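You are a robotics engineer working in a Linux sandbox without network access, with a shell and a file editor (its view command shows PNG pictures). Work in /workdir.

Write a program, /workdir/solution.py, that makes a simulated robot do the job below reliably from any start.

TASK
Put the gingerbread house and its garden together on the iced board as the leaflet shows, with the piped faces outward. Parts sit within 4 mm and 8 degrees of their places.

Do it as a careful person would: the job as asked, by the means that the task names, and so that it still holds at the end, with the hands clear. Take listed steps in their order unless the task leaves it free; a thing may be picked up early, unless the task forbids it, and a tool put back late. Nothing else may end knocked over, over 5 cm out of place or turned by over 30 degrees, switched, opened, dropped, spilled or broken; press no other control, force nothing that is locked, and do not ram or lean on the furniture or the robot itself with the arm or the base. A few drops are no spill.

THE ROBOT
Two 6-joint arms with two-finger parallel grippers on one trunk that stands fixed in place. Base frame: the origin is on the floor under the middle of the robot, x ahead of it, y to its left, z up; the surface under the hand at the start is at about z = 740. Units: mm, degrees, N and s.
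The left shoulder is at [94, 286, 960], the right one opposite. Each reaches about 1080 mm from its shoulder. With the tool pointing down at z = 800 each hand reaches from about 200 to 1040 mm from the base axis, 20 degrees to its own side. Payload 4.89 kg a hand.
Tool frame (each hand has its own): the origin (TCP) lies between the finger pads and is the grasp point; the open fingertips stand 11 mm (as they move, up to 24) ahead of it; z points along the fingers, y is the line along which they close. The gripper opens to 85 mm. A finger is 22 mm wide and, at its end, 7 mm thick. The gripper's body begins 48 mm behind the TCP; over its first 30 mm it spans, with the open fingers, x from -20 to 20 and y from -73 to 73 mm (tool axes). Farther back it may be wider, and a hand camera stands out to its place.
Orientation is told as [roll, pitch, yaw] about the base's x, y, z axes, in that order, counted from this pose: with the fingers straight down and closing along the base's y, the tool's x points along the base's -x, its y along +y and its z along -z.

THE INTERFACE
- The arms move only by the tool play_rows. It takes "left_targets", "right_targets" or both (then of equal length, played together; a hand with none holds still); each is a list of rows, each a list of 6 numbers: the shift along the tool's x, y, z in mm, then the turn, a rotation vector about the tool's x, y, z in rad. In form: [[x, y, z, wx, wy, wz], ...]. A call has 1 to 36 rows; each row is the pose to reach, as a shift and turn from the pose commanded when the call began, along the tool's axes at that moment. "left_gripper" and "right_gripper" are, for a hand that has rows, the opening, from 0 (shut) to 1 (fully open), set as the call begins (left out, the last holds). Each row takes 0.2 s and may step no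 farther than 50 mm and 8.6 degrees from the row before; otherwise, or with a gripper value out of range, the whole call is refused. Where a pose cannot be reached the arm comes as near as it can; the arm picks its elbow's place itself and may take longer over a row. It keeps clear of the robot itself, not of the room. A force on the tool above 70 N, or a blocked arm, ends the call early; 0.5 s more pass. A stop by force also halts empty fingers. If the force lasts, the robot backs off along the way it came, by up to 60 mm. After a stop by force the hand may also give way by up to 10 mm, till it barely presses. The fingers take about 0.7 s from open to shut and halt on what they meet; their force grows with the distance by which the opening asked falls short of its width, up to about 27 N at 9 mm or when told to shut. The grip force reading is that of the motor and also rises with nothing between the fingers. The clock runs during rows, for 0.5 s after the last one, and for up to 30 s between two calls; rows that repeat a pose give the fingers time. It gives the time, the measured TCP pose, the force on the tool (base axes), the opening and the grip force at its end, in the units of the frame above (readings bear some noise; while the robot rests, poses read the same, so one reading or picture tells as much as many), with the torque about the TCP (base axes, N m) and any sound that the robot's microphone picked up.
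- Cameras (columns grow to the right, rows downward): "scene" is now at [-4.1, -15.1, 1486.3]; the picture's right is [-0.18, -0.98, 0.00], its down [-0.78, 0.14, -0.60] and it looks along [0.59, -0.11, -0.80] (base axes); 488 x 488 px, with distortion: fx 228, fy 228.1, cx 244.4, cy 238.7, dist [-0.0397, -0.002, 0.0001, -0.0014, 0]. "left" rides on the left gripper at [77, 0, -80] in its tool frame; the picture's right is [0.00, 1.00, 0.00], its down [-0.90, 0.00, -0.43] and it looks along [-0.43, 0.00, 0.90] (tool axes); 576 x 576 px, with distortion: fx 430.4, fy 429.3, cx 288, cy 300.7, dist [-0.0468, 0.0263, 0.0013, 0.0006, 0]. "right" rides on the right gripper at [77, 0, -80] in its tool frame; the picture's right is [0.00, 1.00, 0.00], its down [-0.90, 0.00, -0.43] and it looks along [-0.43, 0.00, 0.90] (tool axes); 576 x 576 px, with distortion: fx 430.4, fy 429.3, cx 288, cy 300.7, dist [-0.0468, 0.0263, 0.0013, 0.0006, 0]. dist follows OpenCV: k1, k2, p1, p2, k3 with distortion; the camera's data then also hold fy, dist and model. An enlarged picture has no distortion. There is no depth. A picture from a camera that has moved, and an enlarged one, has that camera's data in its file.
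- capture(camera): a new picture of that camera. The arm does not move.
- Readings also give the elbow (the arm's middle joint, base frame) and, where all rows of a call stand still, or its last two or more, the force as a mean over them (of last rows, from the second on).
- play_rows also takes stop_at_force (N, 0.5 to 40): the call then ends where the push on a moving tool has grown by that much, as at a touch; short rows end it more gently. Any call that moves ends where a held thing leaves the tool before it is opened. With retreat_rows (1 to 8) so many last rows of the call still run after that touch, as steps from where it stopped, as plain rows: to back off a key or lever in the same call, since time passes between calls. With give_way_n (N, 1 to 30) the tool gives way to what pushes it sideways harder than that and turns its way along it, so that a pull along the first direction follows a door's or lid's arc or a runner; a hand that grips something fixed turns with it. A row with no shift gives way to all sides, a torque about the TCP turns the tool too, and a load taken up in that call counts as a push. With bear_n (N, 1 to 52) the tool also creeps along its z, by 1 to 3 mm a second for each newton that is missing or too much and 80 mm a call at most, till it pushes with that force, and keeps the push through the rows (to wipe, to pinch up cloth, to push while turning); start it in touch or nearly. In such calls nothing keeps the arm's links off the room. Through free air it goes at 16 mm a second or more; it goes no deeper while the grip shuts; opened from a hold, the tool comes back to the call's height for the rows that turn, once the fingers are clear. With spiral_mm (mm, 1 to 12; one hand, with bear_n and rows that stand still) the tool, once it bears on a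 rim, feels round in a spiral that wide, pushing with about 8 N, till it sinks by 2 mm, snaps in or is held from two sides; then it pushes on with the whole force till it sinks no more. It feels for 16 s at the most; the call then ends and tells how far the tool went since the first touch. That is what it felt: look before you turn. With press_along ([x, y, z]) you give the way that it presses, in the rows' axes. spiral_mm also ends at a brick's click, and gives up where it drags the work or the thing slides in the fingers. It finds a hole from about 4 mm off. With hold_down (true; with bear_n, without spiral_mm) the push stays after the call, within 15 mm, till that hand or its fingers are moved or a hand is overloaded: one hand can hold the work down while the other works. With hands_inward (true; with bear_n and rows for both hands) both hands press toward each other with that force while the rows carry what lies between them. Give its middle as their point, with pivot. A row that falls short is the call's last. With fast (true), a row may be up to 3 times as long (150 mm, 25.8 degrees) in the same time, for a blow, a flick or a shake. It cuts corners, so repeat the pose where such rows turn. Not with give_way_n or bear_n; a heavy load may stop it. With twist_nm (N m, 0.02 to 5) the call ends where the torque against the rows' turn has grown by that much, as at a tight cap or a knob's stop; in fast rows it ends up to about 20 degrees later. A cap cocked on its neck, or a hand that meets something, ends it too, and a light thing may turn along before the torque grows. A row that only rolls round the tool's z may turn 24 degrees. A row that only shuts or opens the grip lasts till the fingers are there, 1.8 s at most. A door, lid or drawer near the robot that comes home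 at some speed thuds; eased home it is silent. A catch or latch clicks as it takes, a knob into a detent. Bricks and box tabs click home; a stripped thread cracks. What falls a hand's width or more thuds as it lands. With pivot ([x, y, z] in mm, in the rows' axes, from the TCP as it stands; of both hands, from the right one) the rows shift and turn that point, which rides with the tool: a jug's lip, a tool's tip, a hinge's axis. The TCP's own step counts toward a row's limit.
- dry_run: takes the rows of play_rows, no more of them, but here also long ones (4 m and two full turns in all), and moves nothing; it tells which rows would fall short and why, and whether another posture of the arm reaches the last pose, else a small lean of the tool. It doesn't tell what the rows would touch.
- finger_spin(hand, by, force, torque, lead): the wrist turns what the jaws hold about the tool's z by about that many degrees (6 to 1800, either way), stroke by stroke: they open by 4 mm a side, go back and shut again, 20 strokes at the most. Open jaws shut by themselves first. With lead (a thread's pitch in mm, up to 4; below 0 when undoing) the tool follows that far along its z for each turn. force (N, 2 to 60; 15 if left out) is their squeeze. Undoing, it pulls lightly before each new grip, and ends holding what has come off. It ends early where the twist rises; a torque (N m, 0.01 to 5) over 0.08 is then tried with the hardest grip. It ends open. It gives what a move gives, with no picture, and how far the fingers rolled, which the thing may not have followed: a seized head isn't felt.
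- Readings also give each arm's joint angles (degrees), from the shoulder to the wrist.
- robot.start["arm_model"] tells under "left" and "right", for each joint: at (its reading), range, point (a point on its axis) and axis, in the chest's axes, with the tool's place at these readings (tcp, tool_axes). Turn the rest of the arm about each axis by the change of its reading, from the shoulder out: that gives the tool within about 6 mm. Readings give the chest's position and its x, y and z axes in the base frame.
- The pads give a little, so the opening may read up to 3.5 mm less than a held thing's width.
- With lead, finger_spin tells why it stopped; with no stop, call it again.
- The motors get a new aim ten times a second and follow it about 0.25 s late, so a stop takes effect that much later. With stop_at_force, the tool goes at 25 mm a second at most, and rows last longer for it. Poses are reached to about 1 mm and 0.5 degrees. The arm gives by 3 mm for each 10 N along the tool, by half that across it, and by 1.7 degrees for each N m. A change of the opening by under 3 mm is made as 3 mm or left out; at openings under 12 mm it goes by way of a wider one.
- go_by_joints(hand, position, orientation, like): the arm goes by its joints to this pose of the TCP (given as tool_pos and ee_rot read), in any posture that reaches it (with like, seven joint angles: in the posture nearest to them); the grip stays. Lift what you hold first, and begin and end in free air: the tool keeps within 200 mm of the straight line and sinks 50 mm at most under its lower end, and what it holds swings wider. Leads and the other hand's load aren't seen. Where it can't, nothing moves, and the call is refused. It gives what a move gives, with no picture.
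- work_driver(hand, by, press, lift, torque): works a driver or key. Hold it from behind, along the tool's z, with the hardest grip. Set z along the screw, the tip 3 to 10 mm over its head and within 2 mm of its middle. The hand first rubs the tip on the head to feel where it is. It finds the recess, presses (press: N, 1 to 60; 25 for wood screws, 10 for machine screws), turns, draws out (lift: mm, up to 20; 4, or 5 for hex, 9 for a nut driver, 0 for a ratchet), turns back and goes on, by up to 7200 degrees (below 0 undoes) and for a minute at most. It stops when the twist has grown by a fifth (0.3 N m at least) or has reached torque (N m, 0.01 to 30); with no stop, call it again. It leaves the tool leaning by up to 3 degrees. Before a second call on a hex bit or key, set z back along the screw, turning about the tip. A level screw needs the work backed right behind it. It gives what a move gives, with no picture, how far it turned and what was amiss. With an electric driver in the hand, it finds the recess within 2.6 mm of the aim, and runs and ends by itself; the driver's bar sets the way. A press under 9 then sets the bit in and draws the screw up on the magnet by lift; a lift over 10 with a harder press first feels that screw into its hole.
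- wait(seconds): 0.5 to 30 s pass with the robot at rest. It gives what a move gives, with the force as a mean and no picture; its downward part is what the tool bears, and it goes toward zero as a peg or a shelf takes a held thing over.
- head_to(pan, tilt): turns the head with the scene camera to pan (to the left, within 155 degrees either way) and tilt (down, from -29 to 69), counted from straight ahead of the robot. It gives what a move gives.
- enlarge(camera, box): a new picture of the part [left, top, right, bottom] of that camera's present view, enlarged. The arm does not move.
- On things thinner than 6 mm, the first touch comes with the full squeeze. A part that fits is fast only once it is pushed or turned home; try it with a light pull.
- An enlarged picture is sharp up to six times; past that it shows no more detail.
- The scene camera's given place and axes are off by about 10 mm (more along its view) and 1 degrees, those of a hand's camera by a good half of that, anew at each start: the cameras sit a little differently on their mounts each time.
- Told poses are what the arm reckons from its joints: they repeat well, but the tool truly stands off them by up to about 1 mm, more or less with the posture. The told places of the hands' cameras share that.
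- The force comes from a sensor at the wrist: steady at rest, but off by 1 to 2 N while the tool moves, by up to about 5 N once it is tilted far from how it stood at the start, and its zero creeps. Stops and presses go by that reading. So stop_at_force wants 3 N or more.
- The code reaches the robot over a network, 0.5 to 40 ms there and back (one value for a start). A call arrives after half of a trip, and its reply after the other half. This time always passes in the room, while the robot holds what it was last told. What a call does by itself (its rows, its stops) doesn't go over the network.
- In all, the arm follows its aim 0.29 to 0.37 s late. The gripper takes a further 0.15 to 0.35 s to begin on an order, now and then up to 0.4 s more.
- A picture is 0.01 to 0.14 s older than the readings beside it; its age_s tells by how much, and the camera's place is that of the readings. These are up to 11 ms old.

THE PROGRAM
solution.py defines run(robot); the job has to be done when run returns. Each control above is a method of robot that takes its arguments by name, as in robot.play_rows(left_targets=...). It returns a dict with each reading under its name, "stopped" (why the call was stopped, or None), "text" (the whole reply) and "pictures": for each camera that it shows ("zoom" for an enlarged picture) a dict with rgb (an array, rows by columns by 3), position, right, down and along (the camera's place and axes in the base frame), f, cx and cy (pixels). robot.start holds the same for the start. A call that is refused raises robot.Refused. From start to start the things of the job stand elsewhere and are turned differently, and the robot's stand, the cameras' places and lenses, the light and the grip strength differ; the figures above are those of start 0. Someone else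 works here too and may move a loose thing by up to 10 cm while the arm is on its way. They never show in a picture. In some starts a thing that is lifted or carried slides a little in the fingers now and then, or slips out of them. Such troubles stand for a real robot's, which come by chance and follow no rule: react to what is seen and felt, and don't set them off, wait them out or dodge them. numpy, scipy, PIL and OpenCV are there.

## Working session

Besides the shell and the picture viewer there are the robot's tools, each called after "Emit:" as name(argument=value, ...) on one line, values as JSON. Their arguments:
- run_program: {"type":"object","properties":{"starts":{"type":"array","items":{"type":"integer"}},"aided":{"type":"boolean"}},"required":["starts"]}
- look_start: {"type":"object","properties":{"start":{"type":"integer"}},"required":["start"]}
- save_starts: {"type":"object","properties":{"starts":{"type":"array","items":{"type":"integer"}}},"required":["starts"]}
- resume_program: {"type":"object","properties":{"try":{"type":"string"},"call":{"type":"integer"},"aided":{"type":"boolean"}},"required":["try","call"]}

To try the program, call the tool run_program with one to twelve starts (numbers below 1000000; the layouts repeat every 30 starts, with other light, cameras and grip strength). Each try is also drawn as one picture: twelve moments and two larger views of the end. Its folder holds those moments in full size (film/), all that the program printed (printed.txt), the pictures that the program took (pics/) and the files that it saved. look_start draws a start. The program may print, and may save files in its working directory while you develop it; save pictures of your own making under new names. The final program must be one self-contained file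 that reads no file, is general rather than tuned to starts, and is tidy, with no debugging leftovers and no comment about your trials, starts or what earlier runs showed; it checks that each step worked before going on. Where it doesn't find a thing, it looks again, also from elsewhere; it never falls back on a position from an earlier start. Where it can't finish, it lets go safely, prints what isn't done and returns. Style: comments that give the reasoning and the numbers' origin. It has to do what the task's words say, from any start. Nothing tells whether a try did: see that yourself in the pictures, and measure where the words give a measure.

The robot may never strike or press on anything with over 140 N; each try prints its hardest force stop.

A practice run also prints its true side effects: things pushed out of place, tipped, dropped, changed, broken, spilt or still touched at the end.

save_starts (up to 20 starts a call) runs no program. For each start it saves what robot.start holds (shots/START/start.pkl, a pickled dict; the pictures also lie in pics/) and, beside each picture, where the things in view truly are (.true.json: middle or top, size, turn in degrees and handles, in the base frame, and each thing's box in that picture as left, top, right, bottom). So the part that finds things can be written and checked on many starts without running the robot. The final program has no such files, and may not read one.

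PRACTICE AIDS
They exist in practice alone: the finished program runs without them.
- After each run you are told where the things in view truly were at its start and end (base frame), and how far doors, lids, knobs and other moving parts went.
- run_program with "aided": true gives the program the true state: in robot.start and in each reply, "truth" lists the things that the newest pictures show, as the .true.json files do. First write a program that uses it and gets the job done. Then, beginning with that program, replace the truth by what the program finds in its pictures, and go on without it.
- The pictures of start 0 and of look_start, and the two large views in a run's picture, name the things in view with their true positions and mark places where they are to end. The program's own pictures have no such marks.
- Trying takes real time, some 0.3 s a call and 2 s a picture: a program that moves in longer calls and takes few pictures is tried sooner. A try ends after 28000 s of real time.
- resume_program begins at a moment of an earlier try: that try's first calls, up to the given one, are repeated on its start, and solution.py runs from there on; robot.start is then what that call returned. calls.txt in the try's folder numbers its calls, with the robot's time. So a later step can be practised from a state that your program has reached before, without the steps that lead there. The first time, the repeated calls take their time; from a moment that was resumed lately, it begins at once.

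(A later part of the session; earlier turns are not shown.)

```bash
cd /workdir; ls; wc -l src/*.py
```

```text
boardfit.py
build.py
cal0.pkl
cal0.py
cal1.pkl
cal1.py
cal2.py
cal3.pkl
cal3.py
cal3_14_12.pkl
cal3_15_14.pkl
cal3_16_12.pkl
cal3_16_15.pkl
cal4.py
cal5.py
dev.py
diag.py
exp1.py
exp1b.py
exp2.py
exp3.py
exp4.py
exp5.py
exp6.py
geofit.py
hooks.py
leaf.py
lib0.py
log.txt
mont.py
o1.txt
pics
planall.py
rect.py
runs
shots
solution.py
src
src_v1
start0
t.py
tab.py
tw.py
v1.py
vf.py
  159 src/a_geom.py
  194 src/b_model.py
  180 src/c_vision.py
  156 src/d_arm.py
  276 src/e_plan.py
  174 src/f_find.py
   87 src/g_robot.py
  177 src/h_cell.py
  228 src/i_job.py
 1631 total
```

```bash
cd /workdir; cat src/a_geom.py src/b_model.py
```

```text
import collections
import functools
import heapq
import itertools

import cv2
import numpy as np
from scipy.spatial import ConvexHull
from scipy.spatial.transform import Rotation

# ------------------------------------------------------------------ geometry
# Lengths are in mm and angles in degrees. A pose is a 4 x 4 matrix.

X, Y, Z = np.eye(3)


def unit(v):
    v = np.asarray(v, float)
    return v / np.maximum(np.linalg.norm(v, axis=-1, keepdims=True), 1e-9)


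def cross(a, b):
    """As numpy's, which is slow on small arrays."""
    return a[..., [1, 2, 0]] * b[..., [2, 0, 1]] - a[..., [2, 0, 1]] * b[..., [1, 2, 0]]


def frame(axes=np.eye(3), at=(0, 0, 0)):
    pose = np.eye(4)
    pose[:3, :3], pose[:3, 3] = axes, at
    return pose


def shift(*v):
    return frame(at=np.ravel(v))


def turn(axis, angle):
    return frame(Rotation.from_rotvec(np.radians(angle) * np.asarray(axis, float)).as_matrix())


def inv(pose):
    return frame(pose[:3, :3].T, -pose[:3, :3].T @ pose[:3, 3])


def apply(pose, points):
    return np.asarray(points, float) @ pose[:3, :3].T + pose[:3, 3]


def from_step(v):
    """The pose of a shift (mm) and a rotation vector (rad)."""
    return frame(Rotation.from_rotvec(v[3:]).as_matrix(), v[:3])


def to_step(pose):
    return np.r_[pose[:3, 3], Rotation.from_matrix(pose[:3, :3]).as_rotvec()]


def gap(a, b):
    """Distance and angle between two poses."""
    step = to_step(inv(a) @ b)
    return np.linalg.norm(step[:3]), np.degrees(np.linalg.norm(step[3:]))


def heading(angle):
    return np.multiply.outer(np.cos(np.radians(angle)), X) + np.multiply.outer(np.sin(np.radians(angle)), Y)


def bearing(v):
    return np.degrees(np.arctan2(v[1], v[0]))


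class Solid:
    """A convex piece of one material: its face planes, and samples along its edges."""

    def __init__(self, corners, material, spacing=4.0, fitted=True):
        self.corners, self.material = np.array(corners, float), material
        hull = ConvexHull(self.corners)
        self.planes = hull.equations[np.unique(hull.equations.round(5), axis=0, return_index=True)[1]]
        samples = []  # point, direction, and the normals of the two faces that meet there
        for i, face in enumerate(hull.simplices):
            for k, j in enumerate(hull.neighbors[i]):
                first, second = hull.equations[[i, j], :3]
                if fitted and i < j and first @ second < 0.9999:
                    a, b = self.corners[np.delete(face, k)]
                    n = max(1, round(np.linalg.norm(b - a) / spacing))
                    samples += [[a + (b - a) * (m + 0.5) / n, unit(b - a), first, second] for m in range(n)]
        self.edges = np.array(samples).reshape(-1, 4, 3)


def block(xs, ys, zs, material, **options):
    return Solid(list(itertools.product(xs, ys, zs)), material, **options)


def slab(outline, material, **options):
    """A piece of a biscuit: a convex outline in x and z, 7 mm thick along y."""
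    return Solid([(x, y, z) for x, z in outline for y in (-3.5, 3.5)], material, **options)


def rod(a, b, radius, material, sides=16, **options):
    a, b = np.array(a, float), np.array(b, float)
    u = unit(np.cross(b - a, [0.36, 0.48, 0.8]))
    v = unit(np.cross(b - a, u))
    angles = np.arange(sides) * 2 * np.pi / sides
    ring = radius * (np.outer(np.cos(angles), u) + np.outer(np.sin(angles), v))
    return Solid(np.r_[a + ring, b + ring], material, **options)


class Body:
    """A rigid thing. It rides on its carrier, if it has one; in a hand, its pose is in that tool's frame.

    Marks are thin solids that only lend their outlines to the fit and hide nothing.
    """

    def __init__(self, name, solids, marks=(), pose=None, hand=None):
        self.name, self.solids, self.marks = name, solids, marks
        self.set(pose, hand=hand)
        most = max(len(s.planes) for s in solids)
        self.planes = np.array([np.resize(s.planes, (most, 4)) for s in solids], np.float32)
        self.materials = np.array([s.material for s in solids], "U8")
        drawn = [*solids, *marks]
        self.edges = np.concatenate([s.edges for s in drawn])
        self.edge_materials = np.repeat([s.material for s in drawn], [len(s.edges) for s in drawn])
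        self.corners = np.concatenate([s.corners for s in solids])
        self.middle = (self.corners.min(0) + self.corners.max(0)) / 2
        self.half = self.corners.max(0) - self.middle
        self.radius = np.linalg.norm(self.corners - self.middle, axis=1).max()

    @property
    def pose(self):
        if self.carrier is None:
            return self.local
        return None if self.carrier.local is None else self.carrier.local @ self.local

    def set(self, pose, carrier=None, hand=None, pivot=(0, 0, 0)):
        """`pivot` is the point of the body about which it may have turned."""
        self.pivot = shift(pivot)
        self.local, self.carrier, self.hand = inv(carrier.pose) @ pose if carrier else pose, carrier, hand

    def distance(self, points):
        """How far points in the body's frame lie outside it; somewhat too little beside a sharp edge."""
        least = np.full(len(points), np.inf)
        for solid in self.solids:
            least = np.minimum(least, (solid.planes[:, :3] @ points.T + solid.planes[:, 3:]).max(0))
        return least

    def cast(self, origin, rays):
        """For unit rays in the body's frame: the distance to the first solid hit, and its material."""
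        distance, material = np.full(len(rays), np.inf), np.full(len(rays), "", "U8")
        near = np.linalg.norm(np.cross(self.middle - origin, rays), axis=1) < self.radius
        if near.any():
            normals = self.planes[..., :3]
            height = (normals @ origin + self.planes[..., 3]).astype(np.float32)
            rate = np.tensordot(rays[near].astype(np.float32), normals, (1, 2))
            t = -height / np.where(np.abs(rate) < 1e-7, 1e-7, rate)
            enter = np.where(rate <= -1e-7, t, 0).max(2)
            leave = np.where(rate > -1e-7, t, np.inf).min(2)
            enter = np.where((0 < enter) & (enter < leave), enter, np.inf)
            distance[near], material[near] = enter.min(1), self.materials[enter.argmin(1)]
        return distance, material


# -------------------------------------------------------------------- models
# Sizes were measured on enlarged pictures of the kit. Every thing has z up and its front (the piped face,
# the garden, the leaflet's print) toward -y; the origin is in the middle of its underside.

TABLE = 740.0
FLOOR = 16.0          # the top of the icing sheet over the table
RACK_FLOOR = 10.0
HOUSE = 30.0          # y of the house's middle on the board
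GABLE_SLOT = 40.0     # the walls' slots lie this far either side of their middle
APEX = 124.8          # the gables' height; they slope at 45 degrees down to their hooks
ROOF = 94.0           # a roof's length down the slope
HOOK = 95.3           # from a gable's apex down the slope to the hook that stops the roof
BALL = 11.5           # a lollipop's radius
STICK = 48.5          # from the middle of the ball to the tip of the stick
LYING = turn(Y, -80)  # a lollipop that rests on its ball and its tip, with the stick along x


def mirrored(outline):
    return [outline, [(-x, z) for x, z in outline]]


def rectangle(left, right, bottom, top):
    return [(left, bottom), (right, bottom), (right, top), (left, top)]


def wall_solids():
    pieces = [rectangle(-60, 60, 0, 34.5), [(-35.7, 34.5), (35.7, 34.5), (35.7, 66), (33.4, 70), (-33.4, 70), (-35.7, 66)],
              *mirrored([(44.3, 34.5), (60, 34.5), (60, 70), (46.6, 70), (44.3, 66)])]
    return [slab(piece, "biscuit", spacing=2.5) for piece in pieces]


def gable_solids():
    pieces = [[(-33.4, 0), (33.4, 0), (35.7, 4), (35.7, 35.8), (-35.7, 35.8), (-35.7, 4)],
              *mirrored([(46.6, 0), (58, 0), (58, 35.8), (44.3, 35.8), (44.3, 4)]),
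              [(-58, 35.8), (58, 35.8), (73.4, 51.4), (0, APEX), (-73.4, 51.4)],
              *mirrored([(67.4, 57.4), (73.4, 51.4), (79, 57.1), (73, 63.1)])]
    return [slab(piece, "biscuit", spacing=2.5) for piece in pieces]


def roof_solids():
    return [slab(rectangle(-65, 65, 0, ROOF), "biscuit", spacing=2.5)]


def tree_solids(height):
    tier = (height - 14) / 3
    pieces = [rectangle(-9.8, 9.8, 0, 14)]
    for i, (lower, upper) in enumerate(((23, 10.4), (17.8, 6.7), (12.7, 0.05))):
        z = 14 + i * tier
        pieces.append([(-lower, z), (lower, z), (upper, z + tier), (-upper, z + tier)])
    return [slab(piece, "green", spacing=2) for piece in pieces]


def fence_solids():
    pickets = [[(x - 7, 0), (x + 7, 0), (x + 7, 30), (x, 36), (x - 7, 30)] for x in (-21, -7, 7, 21)]
    return [slab(picket, "biscuit", spacing=2) for picket in pickets]


def candy_solids():
    """The candy stick; its origin is in its middle."""
    return [rod((-60, 0, 0), (60, 0, 0), 5, "sugar", spacing=2)]


def lollipop_solids(colour):
    """A lollipop; its origin is in the middle of the ball, and the stick points along -z."""
    k = np.arange(150) + 0.5
    height, angle = 1 - 2 * k / len(k), k * np.pi * (3 - 5 ** 0.5)
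    ball = np.c_[np.sqrt(1 - height ** 2) * np.cos(angle), np.sqrt(1 - height ** 2) * np.sin(angle), height]
    stick = np.r_[ring(0, 0, 1 - BALL, 3, 16), ring(0, 0, 1.3 - STICK, 3, 16), ring(0, 0, -STICK, 1.7, 16)]
    return [Solid(ball * (BALL + 0.1), colour), Solid(stick, "stick", spacing=1.5)]


def piped(a, b, width):
    """A round-topped ridge of icing on the board. Shadows blur its foot and ends, so only its top is fitted."""
    a, b = np.array([*a, 0.0]), np.array([*b, 0.0])
    across, radius = np.cross(Z, unit(b - a)), width / 2
    profile = [(-radius, FLOOR), (radius, FLOOR)]
    profile += [(radius * np.cos(t), 26.1 - radius + radius * np.sin(t)) for t in np.linspace(0, np.pi, 9)]
    ridge = Solid([end + across * x + Z * z for end in (a, b) for x, z in profile], "icing", spacing=2.5)
    ridge.edges = ridge.edges[(np.abs(ridge.edges[:, 1] @ unit(b - a)) > 0.99) & (ridge.edges[:, 0, 2] > FLOOR + 1)]
    return ridge


def ring(x, y, z, radius, sides=24):
    return heading(np.arange(sides) * 360 / sides) * radius + (x, y, z)


def disc(x, y, z, radius, material):
    return Solid(np.r_[ring(x, y, z - 0.02, radius), ring(x, y, z, radius)], material)


def make_board():
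    solids = [block((-130, 130), (-105, 105), (0, FLOOR), "silver", fitted=False)]
    marks = [block((-128.3, 128.3), (-103.3, 103.3), (FLOOR - 0.02, FLOOR), "sheet")]
    for x, y, half in ((-98, -50, 13.1), (98, -50, 13.1), (0, -82, 31.1)):  # sockets of the trees and the fence
        for side in (-1, 1):
            solids.append(piped((x - half + 4, y + side * 6.65), (x + half - 4, y + side * 6.65), 5))
            solids.append(piped((x + side * half, y - 6.5), (x + side * half, y + 6.5), 5))
    for side, other in itertools.product((-1, 1), repeat=2):  # the walls' grooves, and the beads at their ends
        x, y = side * GABLE_SLOT, HOUSE + other * 65.2
        solids.append(piped((x + other * 7.15, HOUSE - 25), (x + other * 7.15, HOUSE + 25), 5.7))
        solids.append(Solid(np.r_[ring(x, y, FLOOR, 4, 12), ring(x, y, 21.5, 4, 12), ring(x, y, 24.1, 1.5, 12)],
                            "bead", fitted=False))
    for x in (-53, 53):  # the lollipops' sockets; a chamfer 1.8 mm wide leads into each hole
        solids.append(rod((x, -80, FLOOR), (x, -80, 28.2), 10, "socket", fitted=False))
        marks += [disc(x, -80, 30, 10, "rim"), disc(x, -80, 28.3, 3.4, "hole")]
    return Body("board", solids, marks)


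class Rack(Body):
    """A wooden base with a pair of rails along x for each slot."""

    def __init__(self, name, half_x, half_y, half_rail, slots, solids=(), marks=()):
        rails = [block((-half_rail, half_rail), (y + side * 4.6, y + side * 10.6), (RACK_FLOOR, 22), "wood",
                       fitted=False) for y in slots for side in (-1, 1)]
        super().__init__(name, [block((-half_x, half_x), (-half_y, half_y), (0, RACK_FLOOR), "wood"), *rails, *solids],
                         marks)
        self.slots = slots


def make_house_rack():
    return Rack("house rack", 75, 115, 65, (-90, -30, 30, 90))


def make_garden_rack():
    solids, marks = [], []
    for side in (-1, 1):  # two holders for lollipops, and the candy stick's cradle
        solids.append(rod((side * 40, -60, RACK_FLOOR), (side * 40, -60, 23), 9, "wood", fitted=False))
        marks += [disc(side * 40, -60, 24, 9, "rim"), disc(side * 40, -60, 23.2, 3.45, "hole")]
        solids.append(block((side * 31, side * 39), (-125, -105), (RACK_FLOOR, 25), "wood", fitted=False))
    return Rack("garden rack", 100, 140, 75, (0, 60, 120), solids, marks)


def make_leaflet():
    profile = [(-96, 0), (-93, 0), (54, 262), (55.5, 264.5), (57.5, 264.5), (58.5, 262)]
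    panel = Solid([(x, y, z) for x in (-210, 210) for y, z in profile], "paper", 8)
    props = [Solid([(x + d, y, z) for d in (-1, 1) for y, z in ((-90, 2), (70, 2), (30, 212))], "paper", fitted=False)
             for x in (-126, 126)]
    # Its larger pictures, by their places across and up the panel, are easier to see than its edges.
    pictures = [rectangle(56.5, 143.5, 7.5, 78.5), rectangle(32, 98, 127, 161),
                [(-88.5, 86.5), (-70.5, 62), (-77.5, 47.5), (-97.5, 31), (-121, 40), (-126, 55)]]
    pictures += [[(u - 19, v), (u + 3, v + 21), (u + 19, v), (u, v - 20)]
                 for u, v in ((-149, 131), (-45, 138), (158, 138), (54, 227), (157, 227))]
    marks = [Solid([(u, 0.497 * v - 96 - d, 0.868 * v) for u, v in picture for d in (0, 0.02)], "ink", 6)
             for picture in pictures]
    return Body("leaflet", [panel, block((-210, 210), (-96, 96), (0, 1.5), "paper", spacing=8), *props], marks)


class Part(Body):
    """A piece of the kit: where its rack holds it at first, and where the leaflet puts it on the board."""

    def __init__(self, name, kind, solids, rack=None, racked=None, place=None):
        super().__init__(name, solids, pose=racked)
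        self.kind, self.carrier, self.place, self.grasp = kind, rack, place, None

    def hold(self):
        """The grasp in which the part now truly lies."""
        return self.grasp._replace(tool=inv(self.pose))

    def astray(self, pose, place):
        """How far a pose is from a place, as a share of the 4 mm or 8 degrees that the task allows."""
        distance = np.linalg.norm(apply(pose, self.middle) - apply(place, self.middle))
        axis = {"candy": 0, "lollipop": 2}.get(self.kind)  # these are round about an axis
        angle = gap(pose, place)[1] if axis is None else np.degrees(np.arccos(min(abs(pose[:, axis] @ place[:, axis]), 1)))
        return max(distance / 4, angle / 8)


def make_parts(house_rack, garden_rack):
    """The parts in the order of the leaflet's steps 2 to 8. Left and right are as seen from the garden."""
    def slot(x, y):
        return shift(x, y, RACK_FLOOR)

    def stand(x, y, angle=0):
        return shift(x, y, FLOOR) @ turn(Z, angle)

    def slope(side):
        return shift(0, HOUSE, FLOOR + APEX) @ turn(Z, 90 * side) @ turn(X, -45) @ shift(0, -3.5, -HOOK)

    ridge = shift(0, HOUSE, FLOOR + APEX + (5 + ROOF - HOOK) * 2 ** 0.5) @ turn(Z, 90)  # in the V between the roofs' edges
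    return [
        Part("right wall", "wall", wall_solids(), house_rack, slot(0, -90), stand(40, HOUSE, 90)),
        Part("left wall", "wall", wall_solids(), house_rack, slot(0, -30), stand(-40, HOUSE, -90)),
        Part("door gable", "gable", gable_solids(), house_rack, slot(0, 30), stand(0, HOUSE - GABLE_SLOT)),
        Part("window gable", "gable", gable_solids(), house_rack, slot(0, 90), stand(0, HOUSE + GABLE_SLOT, 180)),
        Part("right roof", "roof", roof_solids(), garden_rack, slot(0, 60), slope(1)),
        Part("left roof", "roof", roof_solids(), garden_rack, slot(0, 120), slope(-1)),
        Part("candy stick", "candy", candy_solids(), garden_rack, shift(0, -115, 25), ridge),
        Part("tall tree", "tree", tree_solids(88), garden_rack, slot(-70, 0), stand(-98, -50)),
        Part("short tree", "tree", tree_solids(60), garden_rack, slot(70, 0), stand(98, -50)),
        Part("fence", "fence", fence_solids(), garden_rack, slot(0, 0), stand(0, -82)),
        Part("red lollipop", "lollipop", lollipop_solids("red"), place=shift(-53, -80, FLOOR + STICK)),
        Part("yellow lollipop", "lollipop", lollipop_solids("yellow"), place=shift(53, -80, FLOOR + STICK)),
    ]
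```

```bash
cd /workdir; cat src/c_vision.py src/d_arm.py
```

```text
# -------------------------------------------------------------------- vision
# Things are found by laying their models' outlines on the edges in the pictures.


def ratio(a, b):
    return (a - b) / (a + b + 12.0)  # the 12 keeps grain in dark places from counting as colour


# For each material: a picture feature that is higher on it than beside it, and the least step that counts.
# Hues are cut off at about that of white, or piping would pass for biscuit in front of something green.
CUES = {
    "biscuit": (lambda c: ratio(c[..., 0], c[..., 1]).clip(0.04), 0.07),
    "green": (lambda c: ratio(c[..., 1], c[..., 0]).clip(0), 0.07),
    "wood": (lambda c: ratio(c[..., 0], c[..., 2]), 0.08),
    "red": (lambda c: ratio(c[..., 0], c[..., 1]).clip(0.04), 0.12),
    "yellow": (lambda c: ratio(c[..., 1], c[..., 2]), 0.08),
    "sugar": (lambda c: np.log(c[..., 2] + 12), 0.08),
    "sheet": (lambda c: np.log(c.mean(-1) + 12), 0.04),
    "icing": (lambda c: np.log(c.mean(-1) + 12), 0.04),
    "ink": (lambda c: -np.log(c[..., 2] + 12), 0.15),
    "hole": (lambda c: -np.log(c.mean(-1) + 12), 0.1),
}
# How far (mm) a material's edges may seem to lie from their places: the sheet's silver rim may show dark or bright.
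ROUGHNESS = {"sheet": 4.0, "wood": 1.0, "icing": 0.7, "rim": 0.7}


class Shot:
    """One picture, freed of distortion, with the places of its camera and the tools, and the robot's own bodies."""

    def __init__(self, camera, picture):
        self.camera, self.tools, self.limbs = camera, {}, []
        axes = np.array([picture["right"], picture["down"], picture["along"]], float).T
        self.told = frame(Rotation.from_matrix(axes).as_matrix(), picture["position"])
        self.f, self.centre = picture["f"], np.array([picture["cx"], picture["cy"]], float)
        rgb = np.ascontiguousarray(picture["rgb"])
        if "dist" in picture:
            lens = np.array([[self.f, 0, picture["cx"]], [0, picture["fy"], picture["cy"]], [0, 0, 1]])
            pinhole = lens.copy()
            pinhole[1, 1] = self.f
            rgb = cv2.undistort(rgb, lens, np.asarray(picture["dist"], float), None, pinhole)
        self.rgb = cv2.GaussianBlur(rgb.astype(np.float32), (0, 0), 0.7)
        self.size = np.array(rgb.shape[1::-1])

    def pixels(self, points):
        """Pixels of points given in the camera's frame."""
        return points[..., :2] / np.maximum(points[..., 2:], 1.0) * self.f + self.centre

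    def rays(self, pixels):
        flat = (np.asarray(pixels, float) - self.centre) / self.f
        return unit(np.concatenate([flat, np.ones_like(flat[..., :1])], -1))

    def shows(self, pixels, margin=0):
        return np.all((pixels >= margin) & (pixels <= self.size - 1 - margin), -1)

    def colours(self, pixels):
        """Colours at an array (rows, columns, 2) of pixels."""
        at = pixels.astype(np.float32)
        return cv2.remap(self.rgb, at[..., 0], at[..., 1], cv2.INTER_CUBIC, borderMode=cv2.BORDER_REPLICATE).clip(0)


class Sight:
    """What the cameras can tell about the bodies, given each camera's error on its mount."""

    def __init__(self, bodies):
        self.mounts = {camera: np.eye(4) for camera in ("scene", "left", "right")}
        # How far the mounts may be off, as the robot's notes tell it, until they have been measured.
        self.doubts = {"left": (6, 6, 8, 0.6, 0.6, 0.6), "right": (6, 6, 8, 0.6, 0.6, 0.6), "scene": (9, 9, 12, 1, 1, 1)}
        self.bodies = bodies

    def eye(self, shot):
        return shot.told @ self.mounts[shot.camera]

    def seen_from(self, shot, body):
        """The body's pose in the camera's frame."""
        return inv(self.eye(shot)) @ (shot.tools[body.hand] @ body.pose if body.hand else body.pose)

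    def cast(self, shot, rays):
        distance, material = np.full(len(rays), np.inf), np.full(len(rays), "", "U8")
        for body in self.bodies + shot.limbs:
            if body.pose is not None:
                back = inv(self.seen_from(shot, body))
                d, m = body.cast(back[:3, 3], rays @ back[:3, :3].T)
                material, distance = np.where(d < distance, m, material), np.minimum(d, distance)
        return distance, material

    def outline(self, shot, body):
        """The visible samples of a body's outline: points on the body, outward picture normals, materials."""
        pose = self.seen_from(shot, body)
        points = apply(pose, body.edges[:, 0])
        along, first, second = np.moveaxis(body.edges[:, 1:] @ pose[:3, :3].T, 1, 0)
        sight = unit(points)
        keep = (np.sum(first * sight, 1) * np.sum(second * sight, 1) < 0) & (points[:, 2] > 20)
        keep &= (np.abs(np.sum(along * sight, 1)) < 0.97) & shot.shows(shot.pixels(points), 6)
        points, along, sight, material = points[keep], along[keep], sight[keep], body.edge_materials[keep]
        across = np.cross(along, sight)
        across *= np.sign(np.sum(across * (first + second)[keep], 1))[:, None]
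        normals, pixels = unit(across[:, :2]), shot.pixels(points)
        depth = np.linalg.norm(points, axis=1)
        probes = np.concatenate([pixels + normals * offset for offset in (-2, 0, 3)])
        distance, hit = (a.reshape(3, -1) for a in self.cast(shot, shot.rays(probes)))
        # The edge must not be hidden, nor lie against more of its own material (a joint between two pieces).
        clear = (distance[1] > depth - 1.5) & ((distance[0] > depth - 12) | (hit[0] == material))
        clear &= (distance[2] > depth - 6) & (hit[2] != material)
        return body.edges[keep, 0][clear], normals[clear], material[clear]

    def match(self, shot, body, outline, reach):
        """For an outline's samples: the pixel of the matching edge within `reach` pixels, and whether there is one."""
        points, normals, material = outline
        pixels = shot.pixels(apply(self.seen_from(shot, body), points))
        if not len(points):
            return pixels, np.zeros(0, bool)
        offsets = np.arange(-reach - 3, reach + 3.1, 0.5)
        line = pixels[:, None] + normals[:, None] * offsets[:, None]
        beside = normals[:, None, ::-1] * (1, -1)
        profile = np.mean([shot.colours(line + beside * k) for k in (-1, 0, 1)], 0)
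        slope = np.linalg.norm(profile[:, 7:-5] - profile[:, 5:-7], axis=2)
        score = np.where(slope > 4, slope, 0)
        for name, (feature, least) in CUES.items():
            rows = material == name
            if rows.any():
                value = feature(profile[rows])
                step = (value[:, :-12] + value[:, 2:-10] - value[:, 10:-2] - value[:, 12:]) / 2
                score[rows] = np.where(step > least, np.sqrt(score[rows]) * np.minimum(step, 4 * least), 0)
        offsets = offsets[6:-6]
        peak = np.zeros_like(score, bool)
        peak[:, 1:-1] = (slope[:, 1:-1] >= slope[:, :-2]) & (slope[:, 1:-1] > slope[:, 2:])
        score = score * peak * np.exp(-0.5 * (offsets / reach) ** 2) * shot.shows(line[:, 6:-6], 3)
        best = score.argmax(1).clip(1, len(offsets) - 2)
        before, top, after = (slope[np.arange(len(best)), best + k] for k in (-1, 0, 1))
        fine = offsets[best] + 0.25 * (before - after) / np.minimum(before - 2 * top + after, -1e-6)
        found = score.max(1) > 0
        return pixels + normals * np.where(found, fine, 0)[:, None], found

    def fit(self, shots, bodies, free, reaches=(10, 6, 3, 2)):
        """Move bodies and camera mounts until the bodies' outlines lie on the edges in the shots.

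        `free` maps a body or a camera's name to the spread expected along and about its own three axes (0 holds
        it). A body takes along what it carries. Returns, per body, the share of its outline that was matched.
        """
        pairs = list(itertools.product(shots, bodies))
        keys = list(free)
        spread = np.array([np.r_[free[k][:3], np.radians(free[k][3:])] for k in keys]).ravel()
        prior = [self.mounts[k] if isinstance(k, str) else k.local @ k.pivot for k in keys]
        state, outlines, hits = np.zeros(len(spread)), None, {}
        for reach in reaches:
            if outlines is None or reach > 2:
                outlines = [self.outline(shot, body) for shot, body in pairs]
            matches = [self.match(*pair, outline, reach) for pair, outline in zip(pairs, outlines)]
            for _ in range(4):
                normal, pull = np.eye(len(state)), -state / np.maximum(spread, 1e-12)
                hits = {body: [] for body in bodies}
                for (shot, body), (points, normals, material), (targets, found) in zip(pairs, outlines, matches):
                    if not len(points):
                        continue
                    seen = apply(self.seen_from(shot, body), points)
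                    miss = np.sum((targets - shot.pixels(seen)) * normals, 1)
                    scale = shot.f / seen[:, 2]  # pixels to the mm
                    rough = sum(mm * (material == name) for name, mm in ROUGHNESS.items()) * scale
                    hits[body] += list((found & (np.abs(miss) < np.maximum(1.5, 0.6 * scale)))[rough < 8])
                    slope = np.c_[normals, -np.sum(normals * seen[:, :2], 1) / seen[:, 2]] * scale[:, None]
                    rows = np.zeros((len(points), len(state)))
                    for key in {body, body.carrier, shot.camera} & set(keys):
                        back = np.eye(4) if key == shot.camera else inv(self.seen_from(shot, key) @ key.pivot)
                        own = slope @ back[:3, :3].T * (-1 if key == shot.camera else 1)
                        rows[:, 6 * keys.index(key):][:, :6] = np.c_[own, cross(apply(back, seen), own)]
                    rows *= spread
                    # Neighbouring samples err alike, so each counts as if it were off by 2 pixels.
                    weight = found / (1 + (miss / max(0.7, reach / 4)) ** 2) / (2.0 ** 2 + rough ** 2)
                    normal += rows.T @ (rows * weight[:, None])
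                    pull += rows.T @ (weight * miss)
                state += spread * np.linalg.solve(normal, pull)
                for i, key in enumerate(keys):
                    moved = prior[i] @ from_step(state[6 * i:6 * i + 6])
                    if isinstance(key, str):
                        self.mounts[key] = moved
                    else:
                        key.local = moved @ inv(key.pivot)
        return {body: np.sum(hit) / max(len(hit), 12) for body, hit in hits.items()}


# ---------------------------------------------------------- arms and grippers
# Link lengths are those of robot.start["arm_model"]; the joint that never moves is left out.

HANDS = ("left", "right")
UPPER_ARM, FOREARM, WRIST, HAND_LENGTH, OFFSET = 425.0, 392.0, 100.0, 242.0, 134.0
DOWN = np.diag([-1.0, 1.0, -1.0])  # the tool's axes at roll = pitch = yaw = 0
# Inside the joints' ranges, and clear of the stretched elbow and the straight wrist, where the arm is hard to steer.
JOINT_LOW = np.array([-120, -60, 8, -55, 22, -173.5])
JOINT_HIGH = np.array([120, 105, 150, 200, 158, 173.5])
# The hand camera in the tool frame: the picture's right, down and view, and its place.
CAMERA = frame(np.array([[0, 1, 0], [-0.9018, 0, -0.4322], [-0.4322, 0, 0.9018]]).T, (76.9, 0, -79.1))


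def shoulder_of(hand):
    return np.array([60.0, -420.0 if hand == "right" else 420.0, 960.0])


def dot(a, b):
    return np.einsum("...i,...i", a, b)


def joints_for(hand, tools):
    """Joint angles (..., 6) with the elbow up for tool poses (..., 4, 4); NaN where the arm is too short."""
    side = 1 if hand == "right" else -1
    x, z = tools[..., :3, 0], tools[..., :3, 2]
    wrist = tools[..., :3, 3] - HAND_LENGTH * z - shoulder_of(hand)
    with np.errstate(invalid="ignore"):
        swing = np.arctan2(wrist[..., 1], wrist[..., 0])
        swing = swing - np.arcsin(OFFSET * side / np.linalg.norm(wrist[..., :2], axis=-1))
        out = np.stack([np.cos(swing), np.sin(swing), 0 * swing], -1)
        across = cross(Z, out)
        link = unit(cross(z, across))
        forearm_end = wrist - WRIST * link
        far, high = dot(forearm_end, out), forearm_end[..., 2]
        elbow = np.arccos((far ** 2 + high ** 2 - UPPER_ARM ** 2 - FOREARM ** 2) / (2 * UPPER_ARM * FOREARM))
    lift = np.arctan2(far, high) - np.arctan2(FOREARM * np.sin(elbow), UPPER_ARM + FOREARM * np.cos(elbow))
    nod = lift + elbow - np.arctan2(-link[..., 2], dot(link, out))
    lean = np.arccos(np.clip(side * dot(z, across), -1, 1))
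    roll = side * np.arctan2(-dot(x, cross(z, link)), -dot(x, link))
    return np.degrees(np.stack([side * swing, lift, elbow, nod, lean, roll], -1))


def in_range(joints):
    return np.all((joints >= JOINT_LOW) & (joints <= JOINT_HIGH), -1)


def skeleton(hand, joints):
    """Tool poses, and the arm's links as (start, end, radius), for joint angles (..., 6)."""
    side = 1 if hand == "right" else -1
    swing, lift, elbow, nod, lean, roll = np.moveaxis(np.radians(joints)[..., None], -2, 0)
    out = np.cos(swing) * X + np.sin(side * swing) * Y
    across = side * cross(Z, out)
    pitch = lift + elbow - nod
    link = out * np.cos(pitch) - Z * np.sin(pitch)
    z = across * np.cos(lean) - (Z * np.cos(pitch) + out * np.sin(pitch)) * np.sin(lean)
    x = -link * np.cos(roll) - cross(z, link) * np.sin(side * roll)
    root = shoulder_of(hand) + 0 * out
    bend = root + UPPER_ARM * (out * np.sin(lift) + Z * np.cos(lift))
    end = bend + FOREARM * (out * np.sin(lift + elbow) + Z * np.cos(lift + elbow))
    wrist = end + OFFSET * across + WRIST * link
    tools = np.tile(np.eye(4), (*x.shape[:-1], 1, 1))
    tools[..., :3, :] = np.stack([x, cross(z, x), z, wrist + HAND_LENGTH * z], -1)
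    links = [(root + 138 * across, bend + 138 * across, 50), (bend + 147 * across, bend + 27 * across, 58),
             (bend + 7 * across, end + 7 * across, 39), (end - 13 * across, end + OFFSET * across, 41),
             (end + OFFSET * across - 20 * link, wrist, 41), (wrist - 20 * z, wrist + 105 * z, 41)]
    return tools, links


def tip_reach(opening):
    """How far the fingertips stand ahead of the TCP: they swing on 57.5 mm links, from 11 when open to 24."""
    return np.sqrt(57.5 ** 2 - (opening / 2 - 5.7) ** 2) - 33.1


def fingers(opening):
    """Both fingers with their links, as measured on pictures of one hand taken by the other."""
    def bar(a, b, half_width):
        return [(x, y + 6.5 * np.cos(t), z + 6.5 * np.sin(t))
                for x in (-half_width, half_width) for y, z in (a, b) for t in np.arange(8) * np.pi / 4]

    face, tip, crank = opening / 2, tip_reach(opening), np.radians(39 - 45.8 * opening / 85)
    knuckle = (30.6 + 31.7 * np.cos(crank), -83.5 + 31.7 * np.sin(crank))
    bone = ((7.5, 7, 6), (7.5, 12.5, 8), (13.5, 31, 48), (13.5, 31, 56), (13.5, 2, 50))
    finger = [list(itertools.product((-11, 11), (face, face + 7), (tip - 37.5, tip))),
              [(side * x, face + y, tip - z) for x, y, z in bone for side in (-1, 1)],
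              bar((face + 25.5, tip - 51), knuckle, 14), bar((13.2, -77.5), (face + 7.5, tip - 44.5), 19.5),
              bar((30.6, -83.5), knuckle, 6)]
    return [np.multiply(piece, (1, side, 1)) for piece in finger for side in (-1, 1)]


@functools.lru_cache(None)
def gripper(opening, hand=None):
    """The fingers with the palm, the plug on its one side, the camera on the other, and the wrist's flange."""
    pieces = [[(x, side * y, z) for x in (-16, 16) for side in (-1, 1) for y, z in ((14, -48), (43, -78), (38, -100))],
              list(itertools.product((-56, -30), (-17, 17), (-121, -83))),
              [(x, y, z) for y in (-14, 14) for x, z in ((86, -83), (62, -94), (37, -126), (73, -118), (98, -105))]]
    solids = [Solid(piece, "gripper", fitted=False) for piece in fingers(opening) + pieces]
    solids.append(rod((0, 0, -100), (0, 0, -165), 39, "gripper", fitted=False))
    return Body("gripper", solids, pose=np.eye(4), hand=hand)


def arm_at(hand, tool):
    """The arm's links, for what they hide in a picture."""
    links = skeleton(hand, np.nan_to_num(joints_for(hand, tool)))[1]
    return Body("arm", [rod(a + unit(a - b) * r, b + unit(b - a) * r / 2, r, "arm", 8, fitted=False) for a, b, r in links],
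                pose=np.eye(4))


@functools.lru_cache(None)
def skin(body):
    """Points about 6 mm apart on a body's surface, with all its corners."""
    points = [body.corners]
    for solid in body.solids:
        for a, b, c in solid.corners[ConvexHull(solid.corners).simplices]:
            u, v = np.meshgrid(*(np.linspace(0, 1, int(np.linalg.norm(p - a) / 3) + 2) for p in (b, c)))
            points.append((a + u[..., None] * (b - a) + v[..., None] * (c - a))[u + v <= 1.001])
    points = np.concatenate(points)
    kept = np.unique(np.round(points / 6), axis=0, return_index=True)[1]
    return points[np.union1d(kept, np.arange(len(body.corners)))]


def clearance(points, radius, bodies, far):
    """The least gap of balls of a radius (one, or one each) to the table and the bodies, up to `far`."""
    radius = np.broadcast_to(radius, points.shape[:-1]).ravel()
    points = np.ascontiguousarray(points.reshape(-1, 3).T)  # numpy is much faster along rows
    least = min(far, np.min(points[2] - radius) - TABLE)
    if not bodies:
        return least
    poses = np.array([body.pose for body in bodies])
    middles = np.einsum("nij,nj->ni", poses[:, :3, :3], [body.middle for body in bodies]) + poses[:, :3, 3]
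    spans = np.einsum("nij,nj->ni", np.abs(poses[:, :3, :3]), [body.half for body in bodies])
    apart = np.maximum(points.min(1) - middles - spans, middles - spans - points.max(1)).max(1) - radius.max()
    for i in np.argsort(apart):
        if apart[i] >= least or least < -3:
            break
        body, local = bodies[i], poses[i, :3, :3].T @ (points - poses[i, :3, 3:])
        near = (np.abs(local - body.middle[:, None]) - body.half[:, None]).max(0) - radius < least
        if near.any():
            least = min(least, np.min(body.distance(local[:, near].T) - radius[near]))
    return least


def arm_clearance(hand, joints, bodies, far):
    """The least gap of an arm's links, taken as strings of balls, for joint angles (n, 6)."""
    centres, radii = [], []
    for (start, end, radius), count in zip(skeleton(hand, joints)[1], (16, 6, 20, 8, 6, 6)):
        centres.append(start[:, None] + (end - start)[:, None] * np.linspace(0, 1, count)[:, None])
        radii += [radius] * count
    return clearance(np.concatenate(centres, 1), np.array(radii), bodies, far)


def swept(points, poses):
    """Points (m, 3) as they stand at each of some poses (n, 4, 4)."""
    poses = np.asarray(poses)
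    return points @ poses[:, :3, :3].transpose(0, 2, 1) + poses[:, None, :3, 3]
```

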